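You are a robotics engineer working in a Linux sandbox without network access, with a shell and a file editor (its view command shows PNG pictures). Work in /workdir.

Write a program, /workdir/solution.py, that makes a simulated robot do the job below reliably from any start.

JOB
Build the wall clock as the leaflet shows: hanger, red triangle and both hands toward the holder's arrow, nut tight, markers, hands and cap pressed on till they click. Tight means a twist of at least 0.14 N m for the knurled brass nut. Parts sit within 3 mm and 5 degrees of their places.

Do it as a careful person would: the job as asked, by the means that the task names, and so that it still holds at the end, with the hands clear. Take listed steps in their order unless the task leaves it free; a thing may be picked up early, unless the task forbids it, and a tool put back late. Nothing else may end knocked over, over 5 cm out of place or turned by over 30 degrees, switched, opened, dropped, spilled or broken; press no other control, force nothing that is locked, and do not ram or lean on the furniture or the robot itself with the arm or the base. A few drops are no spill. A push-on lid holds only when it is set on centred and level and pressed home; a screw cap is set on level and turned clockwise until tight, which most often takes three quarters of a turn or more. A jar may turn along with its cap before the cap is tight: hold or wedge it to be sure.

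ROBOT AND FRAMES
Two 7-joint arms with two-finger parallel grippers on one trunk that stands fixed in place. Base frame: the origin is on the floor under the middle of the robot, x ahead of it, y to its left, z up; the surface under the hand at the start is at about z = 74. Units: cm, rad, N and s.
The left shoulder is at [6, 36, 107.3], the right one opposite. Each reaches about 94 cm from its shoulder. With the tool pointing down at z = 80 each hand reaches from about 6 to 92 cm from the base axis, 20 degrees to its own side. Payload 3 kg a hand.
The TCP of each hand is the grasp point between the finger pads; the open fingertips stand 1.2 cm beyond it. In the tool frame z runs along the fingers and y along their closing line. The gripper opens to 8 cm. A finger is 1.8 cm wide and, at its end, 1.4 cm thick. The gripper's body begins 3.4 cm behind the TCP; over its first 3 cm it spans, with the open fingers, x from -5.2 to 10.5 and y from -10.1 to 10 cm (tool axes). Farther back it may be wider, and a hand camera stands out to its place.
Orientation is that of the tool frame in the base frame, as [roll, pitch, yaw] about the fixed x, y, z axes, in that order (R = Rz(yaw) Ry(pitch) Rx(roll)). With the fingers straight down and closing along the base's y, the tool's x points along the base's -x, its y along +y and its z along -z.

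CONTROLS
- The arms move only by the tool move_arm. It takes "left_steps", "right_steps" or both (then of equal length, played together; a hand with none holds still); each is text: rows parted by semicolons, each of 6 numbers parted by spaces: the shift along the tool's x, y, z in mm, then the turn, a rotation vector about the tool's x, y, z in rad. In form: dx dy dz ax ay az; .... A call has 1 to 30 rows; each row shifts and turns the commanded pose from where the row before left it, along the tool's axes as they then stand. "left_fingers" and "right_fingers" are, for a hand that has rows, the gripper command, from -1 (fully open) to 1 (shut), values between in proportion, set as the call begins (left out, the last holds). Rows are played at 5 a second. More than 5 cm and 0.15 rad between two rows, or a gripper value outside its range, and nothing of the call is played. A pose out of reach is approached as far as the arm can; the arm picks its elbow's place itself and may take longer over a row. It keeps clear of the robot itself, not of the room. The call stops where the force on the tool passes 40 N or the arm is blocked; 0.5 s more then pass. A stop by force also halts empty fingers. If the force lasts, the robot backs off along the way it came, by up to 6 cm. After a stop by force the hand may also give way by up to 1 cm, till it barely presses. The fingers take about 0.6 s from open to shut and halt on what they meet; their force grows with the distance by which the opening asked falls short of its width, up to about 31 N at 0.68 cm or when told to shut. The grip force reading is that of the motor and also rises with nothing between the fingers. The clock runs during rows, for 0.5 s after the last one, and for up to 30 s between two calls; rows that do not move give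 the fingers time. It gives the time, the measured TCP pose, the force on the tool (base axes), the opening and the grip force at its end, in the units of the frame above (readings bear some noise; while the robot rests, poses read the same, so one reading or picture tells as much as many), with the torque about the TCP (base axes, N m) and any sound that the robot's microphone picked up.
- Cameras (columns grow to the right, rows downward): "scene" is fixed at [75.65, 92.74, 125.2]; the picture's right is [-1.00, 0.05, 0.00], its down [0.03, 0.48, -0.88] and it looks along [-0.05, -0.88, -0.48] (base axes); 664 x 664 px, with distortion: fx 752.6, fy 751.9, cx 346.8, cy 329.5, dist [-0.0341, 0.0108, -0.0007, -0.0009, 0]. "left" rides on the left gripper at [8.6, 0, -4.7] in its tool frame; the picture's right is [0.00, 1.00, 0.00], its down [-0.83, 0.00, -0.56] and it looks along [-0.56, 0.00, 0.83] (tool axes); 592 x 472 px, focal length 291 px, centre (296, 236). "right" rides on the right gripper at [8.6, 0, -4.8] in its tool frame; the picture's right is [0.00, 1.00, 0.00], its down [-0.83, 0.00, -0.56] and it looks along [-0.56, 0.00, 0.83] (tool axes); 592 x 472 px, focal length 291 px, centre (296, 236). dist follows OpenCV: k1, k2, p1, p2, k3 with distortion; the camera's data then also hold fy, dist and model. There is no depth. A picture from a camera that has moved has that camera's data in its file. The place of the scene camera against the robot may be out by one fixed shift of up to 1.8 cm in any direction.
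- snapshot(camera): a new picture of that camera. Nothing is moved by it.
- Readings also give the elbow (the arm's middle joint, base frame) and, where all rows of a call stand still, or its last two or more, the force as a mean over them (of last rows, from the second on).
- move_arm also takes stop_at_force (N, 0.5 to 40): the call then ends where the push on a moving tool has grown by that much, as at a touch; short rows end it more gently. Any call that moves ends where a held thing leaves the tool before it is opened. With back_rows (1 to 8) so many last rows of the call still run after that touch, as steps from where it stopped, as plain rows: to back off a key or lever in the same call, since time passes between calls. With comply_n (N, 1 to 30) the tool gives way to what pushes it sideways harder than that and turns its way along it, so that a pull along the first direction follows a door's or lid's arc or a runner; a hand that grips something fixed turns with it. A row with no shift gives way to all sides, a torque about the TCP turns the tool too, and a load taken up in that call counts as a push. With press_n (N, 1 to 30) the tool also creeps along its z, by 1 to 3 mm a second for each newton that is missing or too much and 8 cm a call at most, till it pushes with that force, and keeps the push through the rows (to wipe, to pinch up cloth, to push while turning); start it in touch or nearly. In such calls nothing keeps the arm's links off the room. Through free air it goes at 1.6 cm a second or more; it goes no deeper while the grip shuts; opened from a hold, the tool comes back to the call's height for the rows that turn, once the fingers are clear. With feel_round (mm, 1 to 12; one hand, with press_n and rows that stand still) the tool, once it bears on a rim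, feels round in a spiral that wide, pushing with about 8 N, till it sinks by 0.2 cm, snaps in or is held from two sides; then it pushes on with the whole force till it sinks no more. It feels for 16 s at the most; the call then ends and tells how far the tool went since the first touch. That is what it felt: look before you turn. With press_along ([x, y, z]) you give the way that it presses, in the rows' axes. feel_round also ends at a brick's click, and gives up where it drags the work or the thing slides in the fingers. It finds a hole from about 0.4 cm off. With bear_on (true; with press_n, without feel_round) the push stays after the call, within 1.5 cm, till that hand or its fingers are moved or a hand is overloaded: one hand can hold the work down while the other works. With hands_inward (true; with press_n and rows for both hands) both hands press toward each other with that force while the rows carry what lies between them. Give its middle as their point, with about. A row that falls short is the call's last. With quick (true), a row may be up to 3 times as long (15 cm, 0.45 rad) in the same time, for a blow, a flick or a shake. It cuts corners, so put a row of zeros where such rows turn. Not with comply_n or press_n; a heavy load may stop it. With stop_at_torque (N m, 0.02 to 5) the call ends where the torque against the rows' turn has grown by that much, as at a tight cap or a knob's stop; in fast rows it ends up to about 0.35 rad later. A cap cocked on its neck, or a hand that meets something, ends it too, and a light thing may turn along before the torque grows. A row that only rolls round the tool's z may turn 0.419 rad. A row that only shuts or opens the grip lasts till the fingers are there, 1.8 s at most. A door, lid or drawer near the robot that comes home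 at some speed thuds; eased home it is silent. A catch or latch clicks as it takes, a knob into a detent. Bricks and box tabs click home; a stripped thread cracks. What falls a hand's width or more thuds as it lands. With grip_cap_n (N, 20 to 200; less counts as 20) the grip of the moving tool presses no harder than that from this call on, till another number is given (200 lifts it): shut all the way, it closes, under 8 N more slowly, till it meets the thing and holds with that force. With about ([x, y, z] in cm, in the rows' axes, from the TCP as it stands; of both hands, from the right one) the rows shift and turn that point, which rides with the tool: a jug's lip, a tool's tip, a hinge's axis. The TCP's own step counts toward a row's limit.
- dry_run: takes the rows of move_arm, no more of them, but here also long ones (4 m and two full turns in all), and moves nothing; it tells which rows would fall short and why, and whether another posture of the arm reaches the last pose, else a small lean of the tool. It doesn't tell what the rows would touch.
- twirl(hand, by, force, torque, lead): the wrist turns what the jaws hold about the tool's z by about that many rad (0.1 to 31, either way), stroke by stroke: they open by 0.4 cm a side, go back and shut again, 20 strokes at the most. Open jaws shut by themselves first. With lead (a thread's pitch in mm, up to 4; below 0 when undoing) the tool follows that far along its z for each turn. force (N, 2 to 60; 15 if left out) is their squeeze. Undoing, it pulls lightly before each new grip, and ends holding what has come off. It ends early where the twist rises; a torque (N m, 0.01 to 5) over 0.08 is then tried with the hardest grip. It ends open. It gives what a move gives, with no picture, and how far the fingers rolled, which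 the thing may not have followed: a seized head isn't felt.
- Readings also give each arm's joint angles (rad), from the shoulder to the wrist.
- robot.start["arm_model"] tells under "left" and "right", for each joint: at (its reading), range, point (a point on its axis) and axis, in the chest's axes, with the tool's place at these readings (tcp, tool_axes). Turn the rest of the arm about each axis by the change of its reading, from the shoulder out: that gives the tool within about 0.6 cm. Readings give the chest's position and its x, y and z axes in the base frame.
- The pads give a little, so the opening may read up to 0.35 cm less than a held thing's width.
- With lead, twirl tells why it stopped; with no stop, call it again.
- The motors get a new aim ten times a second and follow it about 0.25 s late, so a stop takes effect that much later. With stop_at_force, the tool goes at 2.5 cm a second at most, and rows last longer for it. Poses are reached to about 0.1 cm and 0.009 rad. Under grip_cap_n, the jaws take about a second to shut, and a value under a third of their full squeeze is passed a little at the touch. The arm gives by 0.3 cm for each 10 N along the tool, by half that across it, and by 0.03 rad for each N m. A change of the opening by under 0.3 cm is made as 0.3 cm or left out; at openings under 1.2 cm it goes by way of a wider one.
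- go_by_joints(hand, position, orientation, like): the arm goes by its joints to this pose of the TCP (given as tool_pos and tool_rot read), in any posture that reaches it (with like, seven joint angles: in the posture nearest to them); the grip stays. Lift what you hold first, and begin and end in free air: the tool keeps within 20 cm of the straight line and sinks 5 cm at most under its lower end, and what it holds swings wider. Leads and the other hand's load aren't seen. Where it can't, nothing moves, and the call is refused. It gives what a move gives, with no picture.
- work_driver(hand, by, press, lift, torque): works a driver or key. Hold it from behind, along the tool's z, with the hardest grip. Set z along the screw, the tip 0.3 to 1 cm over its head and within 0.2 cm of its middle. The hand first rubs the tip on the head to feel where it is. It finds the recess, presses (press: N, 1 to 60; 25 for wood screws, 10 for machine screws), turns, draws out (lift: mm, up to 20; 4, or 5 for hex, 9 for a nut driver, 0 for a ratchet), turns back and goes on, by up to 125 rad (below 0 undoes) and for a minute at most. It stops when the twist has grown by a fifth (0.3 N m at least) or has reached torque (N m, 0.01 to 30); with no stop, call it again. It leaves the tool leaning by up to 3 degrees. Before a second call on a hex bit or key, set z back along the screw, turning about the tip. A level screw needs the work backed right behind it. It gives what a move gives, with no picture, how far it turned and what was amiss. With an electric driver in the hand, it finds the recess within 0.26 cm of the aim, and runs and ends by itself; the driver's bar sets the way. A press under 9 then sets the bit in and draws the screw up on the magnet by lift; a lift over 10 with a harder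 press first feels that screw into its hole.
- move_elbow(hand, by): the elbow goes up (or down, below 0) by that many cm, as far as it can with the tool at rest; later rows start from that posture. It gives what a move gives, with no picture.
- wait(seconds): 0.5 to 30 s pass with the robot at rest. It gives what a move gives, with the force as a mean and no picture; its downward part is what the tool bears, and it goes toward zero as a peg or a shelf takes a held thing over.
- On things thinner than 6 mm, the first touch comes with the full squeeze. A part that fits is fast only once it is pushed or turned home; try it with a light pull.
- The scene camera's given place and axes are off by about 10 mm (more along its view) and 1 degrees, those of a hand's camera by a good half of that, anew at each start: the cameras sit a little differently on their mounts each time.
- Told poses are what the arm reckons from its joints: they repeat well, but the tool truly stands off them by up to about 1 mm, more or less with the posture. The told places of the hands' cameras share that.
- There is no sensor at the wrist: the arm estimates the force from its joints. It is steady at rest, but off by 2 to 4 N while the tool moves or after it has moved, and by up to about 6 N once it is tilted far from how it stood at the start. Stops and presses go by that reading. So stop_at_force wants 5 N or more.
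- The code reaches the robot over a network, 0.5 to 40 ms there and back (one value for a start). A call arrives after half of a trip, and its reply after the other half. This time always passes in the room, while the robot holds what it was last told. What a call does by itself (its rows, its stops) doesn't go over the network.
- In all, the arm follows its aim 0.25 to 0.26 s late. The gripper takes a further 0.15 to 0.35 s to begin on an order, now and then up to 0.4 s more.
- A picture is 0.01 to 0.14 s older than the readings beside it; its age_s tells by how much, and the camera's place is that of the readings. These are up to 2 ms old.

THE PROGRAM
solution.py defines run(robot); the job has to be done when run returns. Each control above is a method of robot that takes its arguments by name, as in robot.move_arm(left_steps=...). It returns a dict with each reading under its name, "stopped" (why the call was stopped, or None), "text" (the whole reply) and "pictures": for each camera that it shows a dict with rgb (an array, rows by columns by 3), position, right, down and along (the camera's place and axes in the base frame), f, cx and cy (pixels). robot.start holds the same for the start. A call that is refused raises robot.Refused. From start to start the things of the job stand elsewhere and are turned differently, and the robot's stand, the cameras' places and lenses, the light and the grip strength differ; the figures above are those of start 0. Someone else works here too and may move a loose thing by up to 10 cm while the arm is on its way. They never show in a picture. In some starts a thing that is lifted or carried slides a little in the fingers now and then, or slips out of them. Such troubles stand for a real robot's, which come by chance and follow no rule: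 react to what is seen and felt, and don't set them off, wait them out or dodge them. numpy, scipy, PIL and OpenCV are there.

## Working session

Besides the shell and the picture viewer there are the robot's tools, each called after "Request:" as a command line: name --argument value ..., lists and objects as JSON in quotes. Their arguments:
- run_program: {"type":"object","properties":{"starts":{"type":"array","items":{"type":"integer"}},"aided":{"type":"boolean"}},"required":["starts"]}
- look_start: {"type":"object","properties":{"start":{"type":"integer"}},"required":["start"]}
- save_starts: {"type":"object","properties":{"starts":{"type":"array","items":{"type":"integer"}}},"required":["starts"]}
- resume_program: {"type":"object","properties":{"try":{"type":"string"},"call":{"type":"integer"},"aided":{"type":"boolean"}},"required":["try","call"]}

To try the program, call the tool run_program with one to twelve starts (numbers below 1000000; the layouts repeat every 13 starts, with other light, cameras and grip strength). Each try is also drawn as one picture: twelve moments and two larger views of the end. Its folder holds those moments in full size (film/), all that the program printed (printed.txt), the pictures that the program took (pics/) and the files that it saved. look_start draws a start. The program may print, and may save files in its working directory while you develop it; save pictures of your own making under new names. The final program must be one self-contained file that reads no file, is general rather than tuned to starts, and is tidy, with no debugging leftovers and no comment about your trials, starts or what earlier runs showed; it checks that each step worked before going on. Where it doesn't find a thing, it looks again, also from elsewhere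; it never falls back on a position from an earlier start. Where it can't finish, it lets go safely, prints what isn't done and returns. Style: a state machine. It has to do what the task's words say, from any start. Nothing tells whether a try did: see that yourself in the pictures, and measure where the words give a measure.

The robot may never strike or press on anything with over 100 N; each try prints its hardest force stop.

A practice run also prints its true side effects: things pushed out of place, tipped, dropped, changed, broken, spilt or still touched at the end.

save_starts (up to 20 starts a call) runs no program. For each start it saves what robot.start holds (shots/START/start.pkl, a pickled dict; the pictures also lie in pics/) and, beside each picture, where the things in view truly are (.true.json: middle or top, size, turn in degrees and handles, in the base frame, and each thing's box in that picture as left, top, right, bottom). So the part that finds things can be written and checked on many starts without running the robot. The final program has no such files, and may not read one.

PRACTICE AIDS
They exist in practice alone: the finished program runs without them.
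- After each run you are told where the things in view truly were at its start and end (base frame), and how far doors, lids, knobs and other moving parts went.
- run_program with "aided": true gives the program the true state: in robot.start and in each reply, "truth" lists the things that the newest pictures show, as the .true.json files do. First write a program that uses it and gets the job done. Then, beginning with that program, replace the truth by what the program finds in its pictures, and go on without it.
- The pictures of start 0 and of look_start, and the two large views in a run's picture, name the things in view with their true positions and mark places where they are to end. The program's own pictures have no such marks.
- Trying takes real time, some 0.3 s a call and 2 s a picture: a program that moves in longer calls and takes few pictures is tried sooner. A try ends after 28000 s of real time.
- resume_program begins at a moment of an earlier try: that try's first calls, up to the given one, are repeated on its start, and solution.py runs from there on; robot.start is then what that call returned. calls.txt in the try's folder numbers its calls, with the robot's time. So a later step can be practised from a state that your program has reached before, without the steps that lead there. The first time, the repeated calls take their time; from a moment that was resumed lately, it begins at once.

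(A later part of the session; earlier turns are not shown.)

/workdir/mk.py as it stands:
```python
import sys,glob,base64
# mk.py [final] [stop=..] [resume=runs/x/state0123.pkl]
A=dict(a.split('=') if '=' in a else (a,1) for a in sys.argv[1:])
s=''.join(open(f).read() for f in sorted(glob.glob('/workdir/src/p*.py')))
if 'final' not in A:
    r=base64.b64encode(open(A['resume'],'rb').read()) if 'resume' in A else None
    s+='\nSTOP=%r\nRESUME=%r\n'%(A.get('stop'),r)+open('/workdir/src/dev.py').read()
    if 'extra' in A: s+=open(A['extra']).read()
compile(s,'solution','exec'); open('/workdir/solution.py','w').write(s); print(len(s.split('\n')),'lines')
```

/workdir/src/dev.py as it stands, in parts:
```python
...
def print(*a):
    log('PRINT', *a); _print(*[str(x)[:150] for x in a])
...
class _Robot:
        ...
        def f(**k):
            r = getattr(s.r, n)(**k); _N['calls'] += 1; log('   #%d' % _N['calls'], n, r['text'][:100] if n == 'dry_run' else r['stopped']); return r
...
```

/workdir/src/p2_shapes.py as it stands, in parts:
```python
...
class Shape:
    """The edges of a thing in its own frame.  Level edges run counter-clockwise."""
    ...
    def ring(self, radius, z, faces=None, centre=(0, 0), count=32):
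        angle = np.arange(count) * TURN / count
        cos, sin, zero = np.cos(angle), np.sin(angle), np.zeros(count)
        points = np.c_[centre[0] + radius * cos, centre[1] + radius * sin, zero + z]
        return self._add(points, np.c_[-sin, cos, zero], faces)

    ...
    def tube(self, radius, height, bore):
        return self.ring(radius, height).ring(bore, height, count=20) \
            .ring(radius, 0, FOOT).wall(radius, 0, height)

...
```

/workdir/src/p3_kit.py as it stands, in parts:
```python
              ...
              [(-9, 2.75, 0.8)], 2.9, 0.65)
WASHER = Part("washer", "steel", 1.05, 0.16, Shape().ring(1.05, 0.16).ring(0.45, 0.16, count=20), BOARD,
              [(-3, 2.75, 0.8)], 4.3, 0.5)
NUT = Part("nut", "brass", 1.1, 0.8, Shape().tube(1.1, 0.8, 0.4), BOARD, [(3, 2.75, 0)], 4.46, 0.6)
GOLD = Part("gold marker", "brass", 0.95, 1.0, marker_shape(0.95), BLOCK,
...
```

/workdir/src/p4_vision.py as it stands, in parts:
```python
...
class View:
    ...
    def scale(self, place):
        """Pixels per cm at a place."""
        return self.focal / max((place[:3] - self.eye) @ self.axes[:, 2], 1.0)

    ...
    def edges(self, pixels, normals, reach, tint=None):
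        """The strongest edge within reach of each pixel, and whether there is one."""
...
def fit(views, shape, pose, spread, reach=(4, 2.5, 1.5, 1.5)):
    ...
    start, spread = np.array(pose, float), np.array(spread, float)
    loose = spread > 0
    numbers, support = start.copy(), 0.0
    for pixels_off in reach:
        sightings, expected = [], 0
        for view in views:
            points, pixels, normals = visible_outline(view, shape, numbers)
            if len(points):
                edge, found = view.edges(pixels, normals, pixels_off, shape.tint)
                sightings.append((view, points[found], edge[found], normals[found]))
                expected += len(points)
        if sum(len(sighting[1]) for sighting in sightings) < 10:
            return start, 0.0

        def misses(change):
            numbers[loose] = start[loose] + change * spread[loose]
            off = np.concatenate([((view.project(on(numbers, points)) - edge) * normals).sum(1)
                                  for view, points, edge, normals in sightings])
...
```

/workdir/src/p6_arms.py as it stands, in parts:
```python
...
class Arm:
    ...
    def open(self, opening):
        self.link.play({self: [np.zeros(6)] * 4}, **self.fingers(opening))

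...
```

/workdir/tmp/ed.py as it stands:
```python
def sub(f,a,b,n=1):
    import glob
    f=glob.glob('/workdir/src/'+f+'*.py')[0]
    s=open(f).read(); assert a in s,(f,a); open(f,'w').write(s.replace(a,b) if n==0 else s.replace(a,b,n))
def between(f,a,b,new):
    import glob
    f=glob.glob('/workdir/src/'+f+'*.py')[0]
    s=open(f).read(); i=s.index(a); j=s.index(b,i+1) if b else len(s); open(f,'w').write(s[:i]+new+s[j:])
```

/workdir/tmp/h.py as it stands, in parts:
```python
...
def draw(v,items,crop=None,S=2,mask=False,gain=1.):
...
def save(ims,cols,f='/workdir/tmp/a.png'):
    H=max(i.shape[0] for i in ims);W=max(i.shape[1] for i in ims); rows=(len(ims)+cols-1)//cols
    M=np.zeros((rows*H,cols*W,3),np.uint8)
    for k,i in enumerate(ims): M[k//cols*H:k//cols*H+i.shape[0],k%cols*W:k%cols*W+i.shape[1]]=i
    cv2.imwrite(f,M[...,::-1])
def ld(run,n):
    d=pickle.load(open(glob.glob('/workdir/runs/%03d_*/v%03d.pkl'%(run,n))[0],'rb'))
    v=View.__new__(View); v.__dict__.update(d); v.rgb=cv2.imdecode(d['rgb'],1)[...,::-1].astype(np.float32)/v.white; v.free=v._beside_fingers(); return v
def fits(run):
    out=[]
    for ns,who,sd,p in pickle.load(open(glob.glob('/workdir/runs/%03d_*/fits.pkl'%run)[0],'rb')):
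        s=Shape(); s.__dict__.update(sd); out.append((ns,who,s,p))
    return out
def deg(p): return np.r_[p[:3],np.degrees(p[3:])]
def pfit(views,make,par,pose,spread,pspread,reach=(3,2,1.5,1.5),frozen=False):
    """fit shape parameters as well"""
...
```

View /workdir/tmp/a.png

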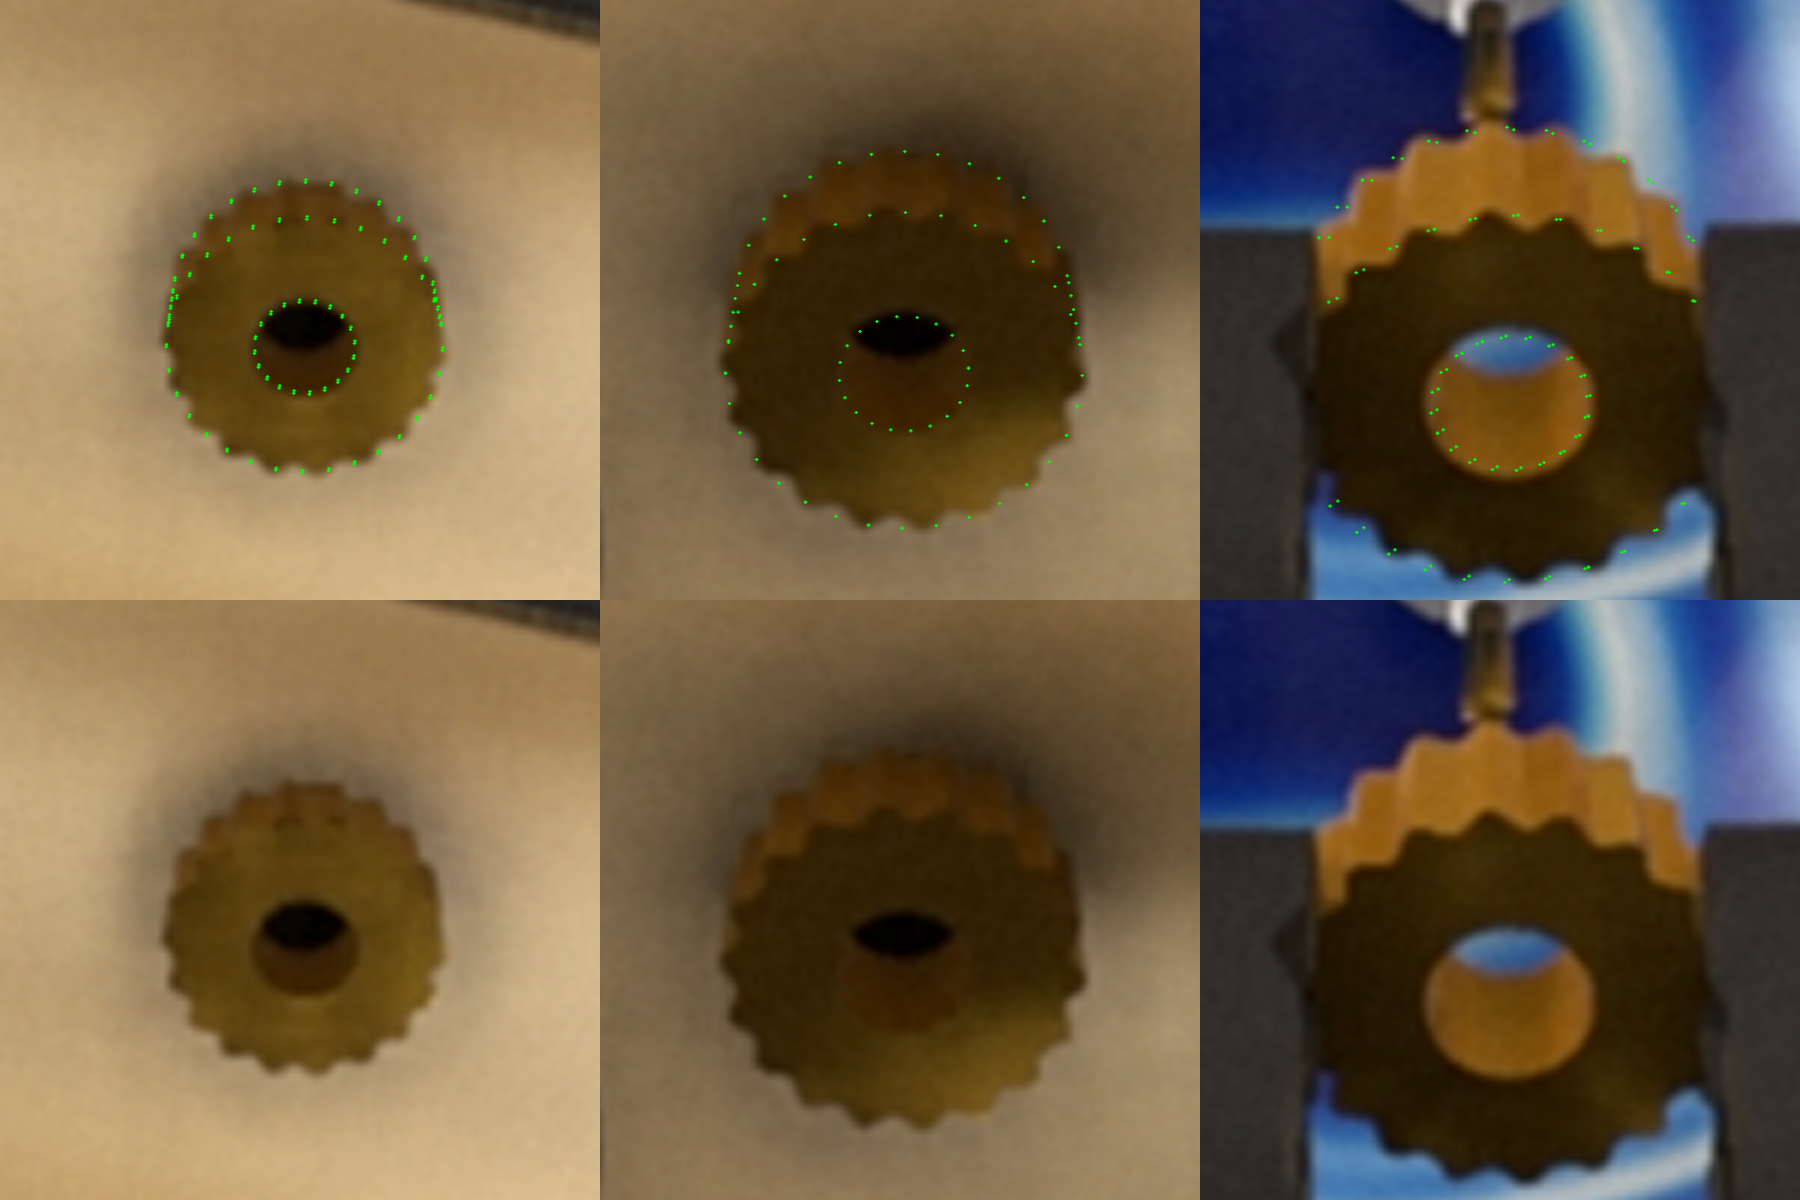

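```bash
cd /workdir && cat > tmp/t6.py <<'EOF'
exec(open('/workdir/tmp/h.py').read())
def go(run,ks,mk,par,psp=None):
    F=fits(run); p=[f[3] for f in F if ks[-1] in f[0] and f[1] in('look','pick_part','find_part')][0]
    p2,q,e,n=pfit([ld(run,k) for k in ks],mk,par,p,(.2,.2,0,0,0,0),psp or [.1]*len(par)); print(run,ks,deg(p2-p),q,round(e,2),n)
tube=lambda r,h,b: Shape().tube(r,h,b)
go(25,(63,64),tube,[1.1,.8,.43]); go(25,(65,),tube,[1.1,.8,.43])
w=lambda r,b: Shape().ring(r,.16).ring(b,.16)
go(25,(57,58),w,[1.05,.45]); go(25,(59,),w,[1.05,.45])
go(25,(57,58),tube,[1.05,.16,.45]); go(25,(59,),tube,[1.05,.16,.45])
go(21,(31,32),tube,[1.4,.4,.45]); go(21,(33,),tube,[1.4,.4,.45])
ims=[]
for run,k in((25,58),(25,59),(25,60),(25,61),(21,32),(21,33),(21,34),(21,35)):
    F=fits(run); it=[(f[2],f[3]) for f in F if k in f[0] and f[1] in('look','pick_part','check_part')][:1]
    ims.append(draw(ld(run,k),it,crop=(it[0][1],56),S=4))
save(ims,4)
EOF
python tmp/t6.py
```

```text
25 (63, 64) [-0.023 -0.007  0.     0.     0.     0.   ] [1.121 0.762 0.424] 0.47 141
25 (65,) [-0.009  0.021  0.     0.     0.     0.   ] [1.105 0.819 0.444] 0.45 54
25 (57, 58) [ 0.036 -0.003  0.     0.     0.     0.   ] [1.072 0.407] 0.45 119
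25 (59,) [-0.002  0.     0.     0.     0.     0.   ] [1.047 0.466] 0.19 59
25 (57, 58) [0.001 0.001 0.    0.    0.    0.   ] [1.043 0.17  0.438] 0.45 147
25 (59,) [-0.095 -0.073  0.     0.     0.     0.   ] [1.065 0.013 0.474] 0.3 59
21 (31, 32) [0.001 0.    0.    0.    0.    0.   ] [1.392 0.399 0.443] 0.27 149
21 (33,) [ 0.005 -0.011  0.     0.     0.     0.   ] [1.386 0.385 0.431] 0.51 44
```

View /workdir/tmp/a.png

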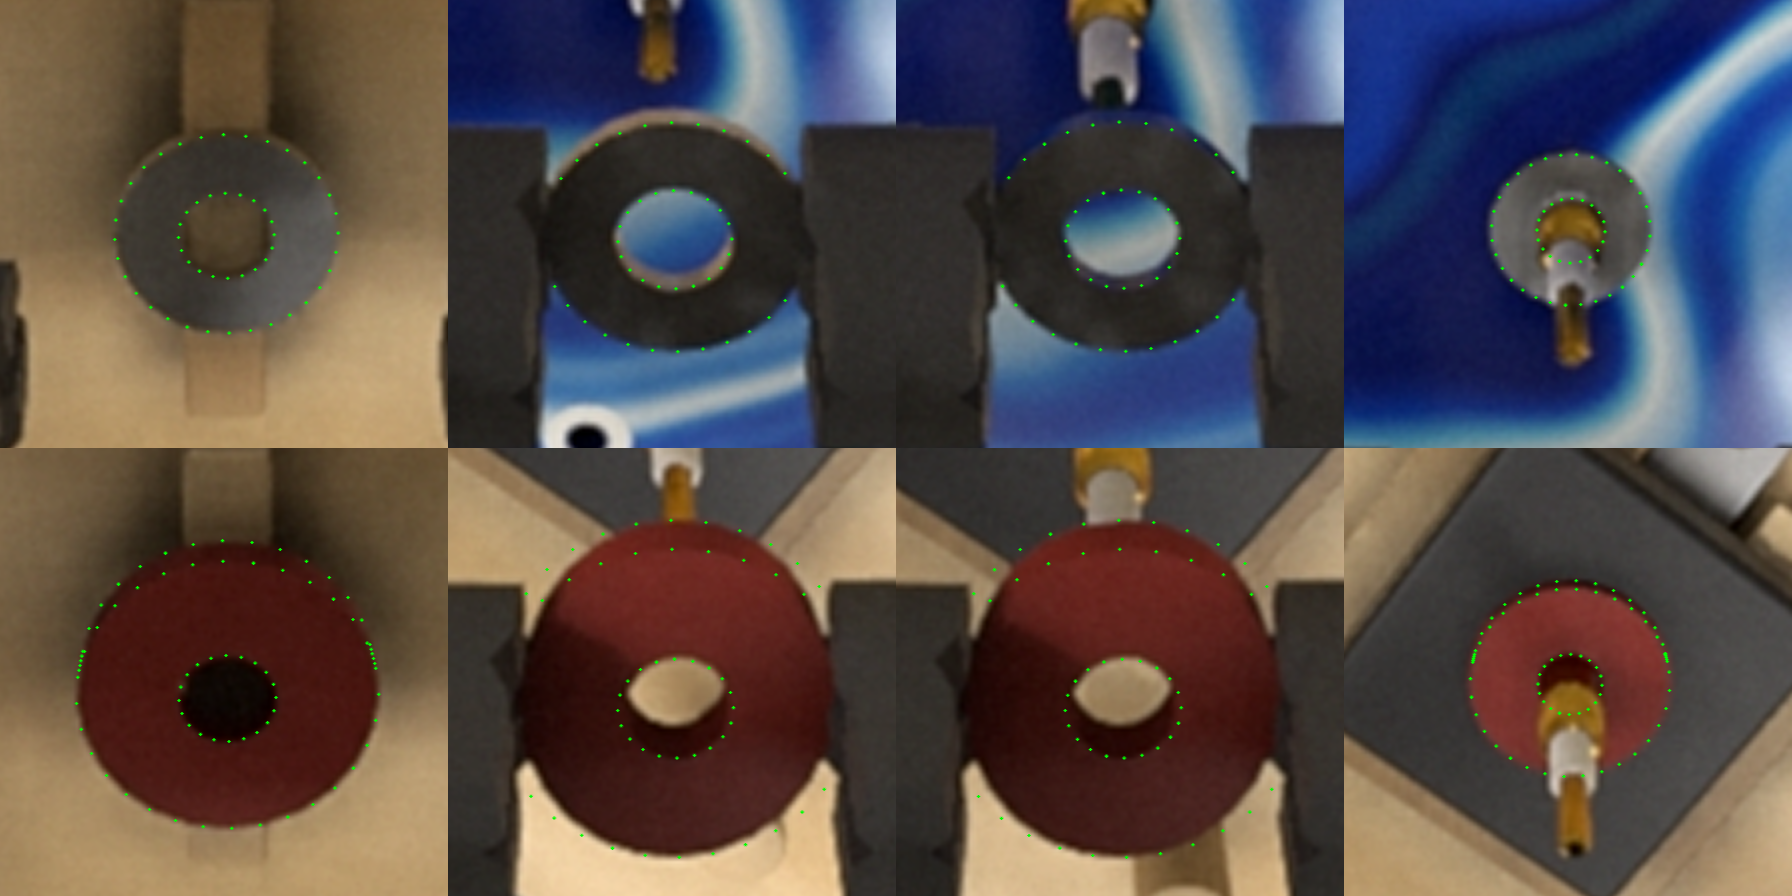

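```bash
cd /workdir && python - <<'EOF'
exec(open('tmp/ed.py').read())
sub('p3','Shape().tube(1.1, 0.8, 0.4)','Shape().tube(1.11, 0.8, 0.435)')
sub('p3','ring(0.45, 0.16, count=20)','ring(0.455, 0.16)')
sub('p2','.ring(bore, height, count=20)','.ring(bore, height)')
sub('p4','''                edge, found = view.edges(pixels, normals, pixels_off, shape.tint)
                sightings.append((view, points[found], edge[found], normals[found]))''','''                grain = max(1.0, view.scale(start) / 20)      # from close by, half a millimetre counts as a pixel
                edge, found = view.edges(pixels, normals, pixels_off * grain, shape.tint)
                sightings.append((view, points[found], edge[found], normals[found] / grain))''')
EOF
python mk.py resume=runs/025_start0/state0154.pkl
```

```text
1490 lines
```

Request:
resume_program --try "025_start0" --call 154 --aided true

```text
start 0: the program ran to its end; ended at 1064 s after 512 calls; force stops 0; side effects: none; picture: runs/026_start0/film.png
truly, at the start (base frame, cm): clock movement middle [80.4, 40.3, 77.4], turned -22.0 degrees; red rubber spacer middle [83.4, -7.6, 75.8], turned -92.0 degrees; blue resin dial middle [63.3, 42.1, 80.5], turned -84.0 degrees; steel washer middle [83.3, -13.6, 75.7], turned -92.0 degrees; knurled brass nut middle [83.1, -19.6, 75.2], turned -92.0 degrees; large gold marker middle [64.7, -4.8, 75.6], turned -100.0 degrees; large gold marker middle [63.9, -9.0, 75.6], turned -100.0 degrees; large gold marker middle [69.0, -5.6, 75.6], turned -100.0 degrees; large gold marker middle [68.2, -9.8, 75.6], turned -100.0 degrees; small white marker middle [63.1, -13.1, 75.6], turned -100.0 degrees; small white marker middle [62.4, -17.2, 75.6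], turned -100.0 degrees; small white marker middle [61.6, -21.4, 75.6], turned -100.0 degrees; small white marker middle [60.9, -25.5, 75.6], turned -100.0 degrees; small white marker middle [67.5, -13.9, 75.6], turned -100.0 degrees; small white marker middle [66.7, -18.0, 75.6], turned -100.0 degrees; small white marker middle [65.9, -22.2, 75.6], turned -100.0 degrees
truly, at the end (base frame, cm): clock movement middle [74.2, 15.0, 78.3], turned -89.0 degrees; blue resin dial middle [73.0, 14.9, 77.8], turned -86.0 degrees; knurled brass nut middle [73.0, 15.0, 78.9], turned -103.0 degrees; large gold marker middle [80.8, 15.4, 78.5], turned -77.0 degrees; large gold marker middle [72.5, 22.7, 78.5], turned -75.0 degrees; large gold marker middle [73.5, 7.1, 78.5], turned -95.0 degrees; large gold marker middle [65.2, 14.4, 78.5], turned -85.0 degrees; small white marker middle [79.5, 19.2, 78.5], turned -72.0 degrees; small white marker middle [76.4, 21.9, 78.5], turned -68.0 degrees; small white marker middle [69.5, 7.9, 78.5], turned -79.0 degrees; small white marker middle [66.0, 18.3, 78.5], turned -70.0 degrees; small white marker middle [77.3, 8.4, 78.5], turned -87.0 degrees; small white marker middle [66.5, 10.5, 78.5], turned -80.0 degrees; small white marker middle [80.0, 11.4, 78.5], turned -81.0 degrees; small white marker middle [68.7, 21.4, 78.5], turned -67.0 degrees; short hour hand middle [74.9, 14.9, 79.8], turned -90.0 degrees
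the clock is built
```

```bash
cd /workdir; cat runs/026_start0/log.txt | cut -c1-150 | grep -v "LOOK" | sed -n '1,130p'
```

```text
STATE set_part nut call 154 t 235.0
   #155 r 16 [73.03 14.93 85.16] F [ 1.4 -0.1 -1.3] tz 0.02 op 2.01 30.8
   FIT look [65] [73.03 14.91 83.64  0.    0.   24.92] d [-0.03 -0.04  0.    0.    0.   -0.  ] 0.84 T dial [73.0, 15.0, 77.8] -90.0 0
   FIT sight_work [65] [72.94 14.89 78.27  0.03  0.02 -0.39] d [ 0.01 -0.02  0.06  0.03  0.02 -0.  ] 0.99 T dial [73.0, 15.0, 77.8] -90.0 0
   #157 r 4 [72.9  14.85 83.55] F [ 1.5 -0.3 -0.2] tz 0.06 op 2.01 31.4
   FIT look [66] [72.92 14.81 82.03  0.45  0.05 24.95] d [ 0.02 -0.03  0.    0.    0.   -0.  ] 0.75 T nut [72.9, 14.9, 82.5] -68.0 0
   FIT sight_work [66] [72.93 14.89 78.26  0.03  0.04 -0.37] d [-0.01  0.01  0.06  0.03  0.04  0.02] 1.00 T nut [72.9, 14.9, 82.5] -68.0 0
   #159 r 3 [72.89 14.96 83.33] F [ 1.2 -0.6 -0.7] tz -0.1 op 2.01 31.0
   #160 r 27 [72.96 14.94 80.32] F [ 1.  -0.8  1.6] tz 0.11 op 1.98 30.9 stop_at_force=6 STOP stopped in row 27 (right hand): the force on the tool ch
   #161 r 4 [72.96 14.94 80.32] F [ 0.7 -0.6  1.6] tz 0.08 op 3.06 0.1 right=0.22
   #162 r 5 [72.95 14.94 86.  ] F [ 0.4 -0.9 -1.4] tz 0.03 op 3.06 0.1
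STATE check_part nut call 162 t 250.4
   FIT sight_work [67] [72.97 14.87 78.27  0.03  0.03 -0.48] d [ 0.03 -0.02  0.07  0.03  0.03 -0.11] 0.99 T dial [73.0, 15.0, 77.8] -90.0 0
   FIT check_part [67] [72.96 14.88 78.73 -1.68 -1.32 -0.11] d [-0.01  0.01 -0.1  -1.68 -1.32 -0.07] 0.61 T dial [73.0, 15.0, 77.8] -90.0 0
STATE tighten tightening the nut call 163 t 250.4
   #164 r 19 [ 49.94 -50.08 101.88] F [ 0.3  0.7 -0.9] tz 0.03 op 3.06 0.2
   #165 l 13 [72.95 14.9  84.82] F [1.  1.3 0.5] tz 0.13 op 3.18 0.0 left=0.2
   FIT sight_work [68] [73.01 14.98 78.38 -0.04 -0.07 -0.28] d [ 0.04  0.11  0.06 -0.04 -0.07  0.2 ] 0.97 T dial [73.0, 15.0, 77.8] -90.0 0
   #167 l 11 [72.96 14.95 79.92] F [1.1 0.7 2.7] tz 0.07 op 3.18 0.1
   #168 l 8 [72.96 14.95 79.93] F [1.2 0.6 2.8] tz 0.06 op 2.04 17.1 grip_cap_n=20 left=1.0
   #169 l 17 [72.99 15.   79.86] F [1.1 0.3 1.6] tz 0.04 op 1.98 18.1 stop_at_torque=0.18
   #170 l 4 [72.98 15.01 79.96] F [-0.3  0.3  1.2] tz -0.03 op 3.18 0.0 left=0.2
   #171 l 30 [72.94 14.97 79.93] F [0.5 1.3 0.8] tz -0.12 op 3.18 0.0
   #172 l 3 [72.93 14.99 79.91] F [1.3 2.  1. ] tz 0.01 op 3.18 0.1
   #173 l 8 [72.94 14.99 79.91] F [1.3 2.  1. ] tz 0.01 op 2.1 17.8 grip_cap_n=20 left=1.0
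   #174 l 17 [72.99 14.97 79.85] F [0.4 0.9 0.5] tz -0.07 op 2.1 17.5 stop_at_torque=0.18
   #175 l 4 [72.98 14.98 79.9 ] F [1.2 1.3 0.9] tz -0.04 op 3.21 0.0 left=0.2
   #176 l 30 [73.01 15.   79.9 ] F [1.6 1.4 0.5] tz 0.08 op 3.21 0.0
   #177 l 3 [72.99 14.97 79.89] F [1.5 0.1 0.6] tz -0.04 op 3.21 0.0
   #178 l 8 [72.99 14.97 79.9 ] F [1.4 0.1 0.4] tz -0.03 op 2.07 17.2 grip_cap_n=20 left=1.0
   #179 l 17 [72.99 14.94 79.87] F [1.1 0.9 1.4] tz 0.13 op 1.98 16.1 stop_at_torque=0.18 STOP stopped in row 6 (left hand): the torque grew by the am
   #180 l 8 [72.99 14.93 79.89] F [1.1 0.7 1.8] tz 0.13 op 1.95 31.0 grip_cap_n=200 left=1.0
   #181 l 3 [73.01 14.97 79.89] F [1.9 1.1 1.4] tz 0.01 op 1.95 30.5
   #182 l 3 [73.   14.96 79.89] F [1.3 1.4 1.9] tz 0.07 op 1.95 30.7
   #183 l 3 [73.01 14.98 79.89] F [0.2 1.4 1.7] tz 0.09 op 1.95 30.8
   #184 l 3 [73.01 14.96 79.89] F [0.1 2.1 1.6] tz 0.13 op 1.95 30.9
   #185 l 3 [73.   14.99 79.89] F [0.6 1.2 0.3] tz 0.03 op 1.95 30.7
   #186 l 3 [73.   14.98 79.88] F [0.8 1.6 1.4] tz 0.09 op 1.95 30.7
   #187 l 3 [73.   14.98 79.88] F [1.  1.1 2.1] tz -0.01 op 1.95 30.3
   #188 l 3 [73.   14.98 79.88] F [0.8 1.2 3. ] tz 0.06 op 1.95 30.7
   #189 l 3 [73.   14.98 79.88] F [0.8 0.6 1.6] tz 0.05 op 1.95 30.8
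   #190 l 4 [73.   14.98 79.88] F [1.  0.8 1.6] tz 0.05 op 3.15 0.1 left=0.2
   #191 l 16 [72.97 14.96 80.04] F [ 0.8 -0.3  2.4] tz 0.06 op 3.15 0.1
   #192 l 8 [72.98 14.96 80.04] F [ 0.8 -0.1  2.3] tz 0.06 op 2.13 17.4 grip_cap_n=20 left=1.0
   #193 l 17 [72.96 14.96 79.99] F [1.4 0.9 1.9] tz 0.1 op 2.13 17.0 stop_at_torque=0.18
   #194 l 4 [72.95 14.97 80.03] F [2.  0.8 1.9] tz 0.12 op 3.21 0.0 left=0.2
   #195 l 30 [72.98 14.91 80.06] F [1.3 0.7 0.3] tz 0.0 op 3.21 0.2
   #196 l 3 [72.99 14.95 80.04] F [1.2 0.7 1. ] tz 0.01 op 3.21 0.1
   #197 l 8 [72.98 14.95 80.05] F [1.2 0.8 1. ] tz 0.01 op 2.04 17.6 grip_cap_n=20 left=1.0
   #198 l 17 [72.96 15.   80.  ] F [1.6 1.4 0.7] tz 0.03 op 1.98 18.1 stop_at_torque=0.18
   #199 l 4 [72.98 14.96 80.  ] F [1.6 1.3 0.4] tz 0.12 op 3.18 0.1 left=0.2
   #200 l 30 [73.02 15.01 80.03] F [ 1.2 -0.6  0.8] tz 0.08 op 3.18 0.0
   #201 l 3 [73.01 14.97 80.03] F [2.5 0.6 0.9] tz 0.18 op 3.18 0.1
   #202 l 8 [73.   14.97 80.02] F [2.7 0.6 0.8] tz 0.18 op 2.1 17.5 grip_cap_n=20 left=1.0
   #203 l 17 [72.97 14.98 80.02] F [1.1 1.7 2.1] tz 0.08 op 2.1 17.3 stop_at_torque=0.18
   #204 l 4 [72.97 14.99 80.01] F [0.9 1.1 2.1] tz 0.03 op 3.21 0.1 left=0.2
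   #205 l 30 [72.95 14.96 80.03] F [2.3 0.  1. ] tz 0.13 op 3.21 0.1
   #206 l 3 [72.95 14.98 80.02] F [2.1 1.2 1.1] tz 0.06 op 3.21 0.0
   #207 l 8 [72.97 14.99 80.03] F [2.2 1.1 1. ] tz 0.07 op 2.07 17.3 grip_cap_n=20 left=1.0
   #208 l 17 [72.96 14.97 80.04] F [2.1 0.7 0.4] tz 0.09 op 2.07 18.0 stop_at_torque=0.18
   #209 l 8 [72.96 14.97 80.01] F [2.2 0.5 0.4] tz 0.09 op 2.07 30.5 grip_cap_n=200 left=1.0
   #210 l 3 [73.02 15.02 79.96] F [1.7 1.  1.1] tz 0.16 op 2.07 29.5
   #211 l 3 [73.02 15.01 79.96] F [1.7 0.6 1. ] tz 0.16 op 2.07 30.6
   #212 l 3 [73.02 15.02 79.97] F [1.7 0.7 0.8] tz 0.19 op 2.07 29.4
   #213 l 3 [73.02 15.03 80.01] F [1.7 0.5 2. ] tz 0.13 op 2.07 30.0
   #214 l 3 [73.03 15.04 79.98] F [0.3 0.1 1. ] tz 0.06 op 2.07 29.6
   #215 l 3 [73.04 15.02 79.99] F [ 0.3 -0.1 -0.2] tz 0.19 op 2.07 30.5
   #216 l 3 [73.02 15.01 80.03] F [-0.2 -0.3  0.7] tz 0.1 op 2.07 30.4
   #217 l 3 [73.02 15.01 79.99] F [0.  0.7 0.7] tz 0.06 op 2.07 30.9
   #218 l 3 [73.03 15.01 80.05] F [ 0.9  1.2 -0.1] tz 0.02 op 2.07 29.9
   #219 l 4 [73.03 15.   80.05] F [1.2 1.8 0.6] tz 0.13 op 3.15 0.0 left=0.2
   #220 l 30 [73.03 14.99 80.13] F [ 1.3 -1.4  1.4] tz 0.05 op 3.15 0.0
   #221 l 9 [73.01 15.   80.04] F [2.1 0.  1.5] tz 0.13 op 3.15 0.0
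   #222 l 8 [73.02 15.01 80.04] F [ 2.  -0.1  1.4] tz 0.11 op 2.07 18.7 grip_cap_n=20 left=1.0
   #223 l 17 [73.   14.98 79.99] F [2.5 0.8 0.1] tz 0.04 op 1.95 17.6 stop_at_torque=0.18
   #224 l 8 [73.01 14.99 80.  ] F [ 2.   1.2 -0.2] tz 0.05 op 1.92 31.2 grip_cap_n=200 left=1.0
   #225 l 3 [73.02 14.99 79.99] F [ 2.3 -0.2 -0.5] tz 0.01 op 1.92 30.9
   #226 l 3 [73.03 15.   79.99] F [2.4 0.9 0.7] tz 0.0 op 1.92 31.2
   #227 l 3 [73.03 14.97 80.01] F [ 2.8  0.4 -0.5] tz 0.01 op 1.92 30.7
   #228 l 3 [73.05 14.98 79.99] F [2.2 0.3 0.4] tz 0.03 op 1.92 30.4
   #229 l 3 [73.05 14.99 80.  ] F [ 1.3  1.5 -0.3] tz 0.09 op 1.92 30.8
   #230 l 3 [73.   14.95 79.99] F [ 2.   2.1 -0.8] tz 0.07 op 1.92 30.8
   #231 l 3 [73.02 14.94 79.99] F [2.3 1.3 0. ] tz 0.03 op 1.92 30.8
   #232 l 3 [73.04 14.96 80.01] F [ 2.1  1.9 -1.2] tz 0.14 op 1.92 31.2
   #233 l 3 [72.99 15.04 79.99] F [3.2 1.8 0.1] tz 0.09 op 1.92 31.5
   #234 l 4 [72.99 15.   80.04] F [ 1.5  0.3 -0.6] tz 0.14 op 3.24 0.1 left=0.2
   #235 l 30 [72.99 14.98 80.02] F [ 1.4 -0.3  2.2] tz -0.04 op 3.24 0.0
   #236 l 9 [73.02 14.95 80.05] F [ 2.5 -0.1  1.1] tz 0.03 op 3.24 0.1
   #237 l 8 [73.01 14.95 80.04] F [2.2 0.1 1. ] tz 0.03 op 2.1 18.6 grip_cap_n=20 left=1.0
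   #238 l 17 [72.99 14.95 80.01] F [0.3 0.5 2.3] tz 0.03 op 2.1 18.0 stop_at_torque=0.18 STOP stopped in row 8 (left hand): the torque grew by the amo
   #239 l 8 [73.   14.95 80.02] F [0.5 1.1 2.3] tz 0.03 op 2.07 30.4 grip_cap_n=200 left=1.0
   #240 l 3 [73.01 14.95 80.02] F [2.  0.  1.8] tz 0.09 op 2.07 30.8
   #241 l 3 [73.01 14.95 80.02] F [2. 0. 1.] tz -0.04 op 2.07 29.8
   #242 l 3 [73.01 14.95 80.02] F [2.1 0.7 1.5] tz -0.02 op 2.07 30.0
   #243 l 3 [73.01 14.95 80.02] F [2.4 1.1 1. ] tz -0.03 op 2.07 30.4
   #244 l 3 [73.01 14.95 80.02] F [2.  1.2 0.9] tz -0.03 op 2.07 30.2
   #245 l 3 [73.   14.94 80.02] F [1.7 1.6 1.2] tz 0.06 op 2.07 30.2
   #246 l 3 [73.   14.95 80.02] F [1.4 0.8 0.7] tz 0.01 op 2.07 30.2
   #247 l 3 [73.   14.95 80.01] F [1.8 0.7 1.4] tz 0.07 op 2.07 30.1
   #248 l 3 [73.   14.94 80.01] F [1.6 0.7 1.1] tz 0.05 op 2.07 29.9
   #249 l 4 [73.   14.95 80.01] F [1.6 0.6 0.8] tz 0.06 op 3.18 0.0 left=0.2
   #250 l 21 [72.98 14.96 80.04] F [1.4 1.3 1. ] tz 0.02 op 3.18 0.1
   #251 l 8 [72.99 14.96 80.04] F [1.4 1.2 0.9] tz 0.03 op 2.01 18.0 grip_cap_n=20 left=1.0
   #252 l 17 [73.01 15.   80.03] F [1.7 2.2 1.1] tz 0.13 op 1.98 16.5 stop_at_torque=0.18 STOP stopped in row 6 (left hand): the torque grew by the am
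   #253 l 8 [73.01 15.   80.03] F [1.6 1.2 1.1] tz 0.04 op 1.95 30.7 grip_cap_n=200 left=1.0
   #254 l 3 [73.   15.01 80.03] F [ 1.1 -0.2  1.8] tz 0.11 op 1.95 31.5
   #255 l 3 [73.   15.01 80.02] F [2.4 1.3 0.9] tz 0.09 op 1.95 31.3
   #256 l 3 [73.   15.01 80.02] F [ 3.1 -0.7  0.8] tz 0.15 op 1.95 31.4
   #257 l 3 [73.   15.01 80.02] F [0.2 1.7 2.3] tz 0.13 op 1.95 30.7
   #258 l 3 [73.   15.01 80.02] F [1.4 1.  1.5] tz 0.23 op 1.95 31.1
   #259 l 3 [73.   15.01 80.02] F [1.6 0.6 1.2] tz 0.27 op 1.95 31.3
   #260 l 3 [73.   15.01 80.02] F [1.5 0.7 1. ] tz 0.32 op 1.95 31.4
   #261 l 4 [72.99 14.99 80.02] F [2.  0.2 0.7] tz 0.07 op 3.15 0.1 left=0.2
   #262 l 5 [73.01 14.98 85.03] F [0.3 0.7 1.4] tz 0.03 op 3.15 0.1
STATE pick_part gold marker at 12 o'clock call 262 t 476.8
   #263 l 13 [ 49.98  50.   102.06] F [1.3 0.  1.3] tz 0.03 op 3.15 0.1
   #264 r 12 [ 61.46 -10.02 109.19] F [ 1.1 -1.   0.2] tz -0.03 op 8.01 0.1 right=-1.0
   FIT find_board [69] [ 64.93 -15.6   75.38   0.     0.    79.58] d [-0.14 -0.13  0.07  0.    0.   -1.42] 1.00 
   #266 r 11 [ 50.06 -50.08 102.02] F [ 0.3  0.6 -0.1] tz 0.01 op 8.01 0.1
   #267 l 27 [64.69 -4.92 82.05] F [1.5 0.3 2.2] tz 0.07 op 3.15 0.0 left=0.2
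   FIT find_part [70] [64.68 -4.78 75.49  0.    0.    0.  ] d [0.01 0.02 0.   0.   0.   0.  ] 0.83 T marker [64.7, -4.8, 75.6] -100.0 0
   #269 l 5 [64.66 -4.75 78.85] F [1.6 0.8 1.9] tz -0.05 op 3.15 0.1
   FIT pick_part [70, 71] [64.67 -4.78 75.49  0.    0.    0.  ] d [-0.01  0.01  0.    0.    0.    0.  ] 0.86 T marker [64.7, -4.8, 75.6] -100.0 0
   #271 l 6 [64.72 -4.76 77.24] F [0.4 0.2 1.8] tz 0.16 op 3.15 0.2 stop_at_force=10
   #272 l 8 [64.72 -4.76 77.24] F [0.5 0.2 1.8] tz 0.16 op 1.77 30.5 grip_cap_n=200 left=1.0
   #273 l 3 [64.66 -4.76 79.72] F [1.9 1.4 2.1] tz -0.05 op 1.77 31.1
STATE set_part gold marker at 12 o'clock call 273 t 498.8
   #274 l 13 [80.89 14.9  82.85] F [0.7 1.4 0.7] tz 0.03 op 1.77 30.5
   FIT look [72] [80.88 14.94 81.1  -0.35 -0.2  19.21] d [ 0.01  0.04  0.    0.    0.   -0.  ] 0.81 T marker [80.9, 14.9, 81.2] -81.0 0
   FIT sight_work [72] [73.   14.95 78.39  0.04 -0.03  1.66] d [-0.01 -0.03  0.07  0.04 -0.03  1.94] 0.87 T spacer [73.0, 15.0, 77.1] -58.0 0
```

```bash
cd /workdir && grep -E "STATE|sight_work|HEARD|PRINT" runs/026_start0/log.txt | cut -c1-130 | awk '/STATE (pick_part|press)/{print; next} /sight_work/{print "    yaw", $0; next} /HEARD/{print}' | sed 's/FIT sight_work//; s/ d \[.*\] / /; s/ T .*//' | sed -n '5,200p' | awk 'BEGIN{ORS=""} /STATE/{print "\n" $0} !/STATE/{gsub(/[][]/," "); if ($1=="yaw") print " | " $8; else print " HEARD"}'; echo; awk '/STATE press_markers pressing the gold/,/STATE pick_part white marker at 11/' runs/026_start0/log.txt | cut -c1-150 | head -50
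```

```text
STATE pick_part gold marker at 12 o'clock call 262 t 476.8 | 1.66 | 1.63 | 2.37
STATE pick_part gold marker at 9 o'clock call 285 t 529.0 | 2.43 | 2.41 | 4.91
STATE pick_part gold marker at 6 o'clock call 302 t 556.9 | 4.69 | 4.71 | 4.64
STATE pick_part gold marker at 3 o'clock call 319 t 581.3 | 4.64 | 4.62 | 4.6
STATE press_markers pressing the gold markers call 335 t 600.7 | 4.88 HEARD HEARD HEARD HEARD
STATE pick_part white marker at 11 o'clock call 375 t 657.4 | 4.72 | 4.7 | 4.25
STATE pick_part white marker at 10 o'clock call 395 t 689.7 | 4.27 | 4.29 | 4.23
STATE pick_part white marker at 8 o'clock call 411 t 711.6 | 3.87 | 3.78 | 3.7
STATE pick_part white marker at 1 o'clock call 428 t 736.8 | 4.05 | 4.09 | 4.11
STATE pick_part white marker at 7 o'clock call 444 t 758.7 | 4.01 | 4.03 | 4.07
STATE pick_part white marker at 5 o'clock call 460 t 781.4 | 4.05 | 4.06 | 4.06
STATE pick_part white marker at 4 o'clock call 476 t 802.7 | 4.07 | 4.06 | 4.04
STATE pick_part white marker at 2 o'clock call 492 t 823.6 | 4.05 | 4.05 | 4.02
STATE press_markers pressing the white markers call 508 t 843.7 | 4.21 HEARD HEARD HEARD HEARD HEARD HEARD HEARD HEARD
STATE pick_part hour hand call 582 t 946.5 | 3.84 | 3.79 HEARD | 3.69
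STATE pick_part minute hand call 612 t 990.0 | 3.7 | 3.67 HEARD | 3.69
STATE pick_part cap call 642 t 1029.5 | 3.69 | 3.7 HEARD | 3.69
STATE press_markers pressing the gold markers call 335 t 600.7
   #336 r 18 [ 50.07 -50.16 101.67] F [ 0.6  0.6 -1.2] tz 0.03 op 2.82 0.0
   #337 l 12 [71.53 15.41 90.15] F [1.5 0.7 1.1] tz 0.03 op 0.0 24.3 left=1.0 grip_cap_n=200
   LOOK v090 left [ 71.53  15.41  90.15 -17.3   19.88   0.38]
   FIT sight_work [90] [73.02 14.95 78.38  0.02 -0.05  4.88] d [ 0.08  0.12  0.07  0.02 -0.05  0.29] 0.92 T spacer [73.0, 15.0, 77.1] -55.0 0
   #339 l 5 [80.79 15.55 81.67] F [0.  2.  1.1] tz 0.15 op 0.0 24.1
   #340 l 11 [80.83 15.6  80.74] F [0.2 1.3 5.8] tz 0.23 op 0.0 24.4 stop_at_force=8
   #341 l 3 [80.87 15.59 80.73] F [-0.3  1.4  7.7] tz 0.21 op 0.0 23.9
   #342 l 3 [80.86 15.58 80.73] F [0.4 1.4 8.7] tz 0.21 op 0.0 24.4
   #343 l 3 [80.87 15.6  80.73] F [ 0.1  0.3 10.1] tz 0.21 op 0.0 24.1
   #344 l 3 [80.87 15.59 80.73] F [-0.6  1.9 12.1] tz 0.21 op 0.0 24.6
   #345 l 3 [80.88 15.59 80.72] F [-1.9  2.3 13.8] tz 0.21 op 0.0 24.2
   #346 l 3 [80.94 15.57 80.72] F [-3.1  2.9 17.2] tz 0.21 op 0.0 24.4
   #347 l 3 [80.95 15.57 80.7 ] F [-3.2  2.9 18.7] tz 0.21 op 0.0 24.1
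   #348 l 3 [80.94 15.61 80.61] F [-3.7  2.2 18.6] tz 0.19 op 0.0 24.4 HEARD snap
   #349 l 3 [80.81 15.64 81.15] F [1.1 1.6 2.1] tz 0.03 op 0.0 24.0
   #350 l 6 [72.42 22.75 81.6 ] F [1.  0.7 1.6] tz 0.05 op 0.0 24.4
   #351 l 10 [72.39 22.75 80.73] F [0.3 0.9 5.7] tz 0.2 op 0.0 24.3 stop_at_force=8
   #352 l 3 [72.38 22.74 80.73] F [1.5 1.  7.2] tz 0.21 op 0.0 23.7
   #353 l 3 [72.37 22.73 80.72] F [0.8 0.8 8.9] tz 0.2 op 0.0 24.3
   #354 l 3 [72.38 22.72 80.72] F [ 0.4  1.1 10.8] tz 0.21 op 0.0 24.5
   #355 l 3 [72.41 22.71 80.71] F [-0.9  1.6 14.7] tz 0.2 op 0.0 23.7
   #356 l 3 [72.43 22.72 80.71] F [-1.9  0.6 16.5] tz 0.21 op 0.0 24.3
   #357 l 3 [72.42 22.72 80.64] F [-2.7  3.2 16.9] tz 0.15 op 0.0 23.7 HEARD snap
   #358 l 3 [72.28 22.74 81.29] F [1.3 0.6 1.8] tz 0.0 op 0.0 24.3
   #359 l 6 [65.29 14.28 81.71] F [1.7 0.5 2. ] tz 0.19 op 0.0 24.7
   #360 l 11 [65.3  14.29 80.73] F [1.2 0.9 6.9] tz 0.16 op 0.0 24.4 stop_at_force=8
   #361 l 3 [65.3  14.28 80.72] F [0.2 1.2 9.2] tz 0.16 op 0.0 24.5
   #362 l 3 [65.31 14.28 80.72] F [-0.6  1.5 11.3] tz 0.15 op 0.0 24.4
   #363 l 3 [65.33 14.27 80.71] F [-1.9  2.4 15.8] tz 0.2 op 0.0 24.1
   #364 l 3 [65.33 14.26 80.7 ] F [-2.9  2.8 17.5] tz 0.2 op 0.0 24.3
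   #365 l 3 [65.29 14.3  80.61] F [-3.9  3.  18. ] tz 0.2 op 0.0 23.9 HEARD snap
   #366 l 3 [65.26 14.31 81.37] F [1.9 1.1 2. ] tz -0.04 op 0.0 24.6
   #367 l 6 [73.72  7.11 81.62] F [2.3 0.6 0.9] tz 0.08 op 0.0 24.3
   #368 l 11 [73.67  7.23 80.76] F [1.5 0.2 5.2] tz 0.11 op 0.0 24.3 stop_at_force=8
   #369 l 3 [73.7   7.22 80.75] F [0.9 0.9 6.7] tz 0.08 op 0.0 24.4
   #370 l 3 [73.7   7.21 80.75] F [1.6 0.8 8.2] tz 0.07 op 0.0 24.7
   #371 l 3 [73.72  7.2  80.74] F [-0.8  1.5 10.5] tz 0.08 op 0.0 24.6
   #372 l 3 [73.72  7.2  80.74] F [-0.3  2.  13.5] tz 0.07 op 0.0 24.0
   #373 l 3 [73.72  7.21 80.73] F [-0.8  0.7 15.1] tz 0.08 op 0.0 23.9
   #374 l 3 [73.68  7.17 80.64] F [-1.6  2.4 15.1] tz 0.1 op 0.0 24.3 HEARD snap
   #375 l 3 [73.64  7.24 81.28] F [ 1.5 -0.1  1.6] tz -0.07 op 0.0 23.9
STATE pick_part white marker at 11 o'clock call 375 t 657.4
```

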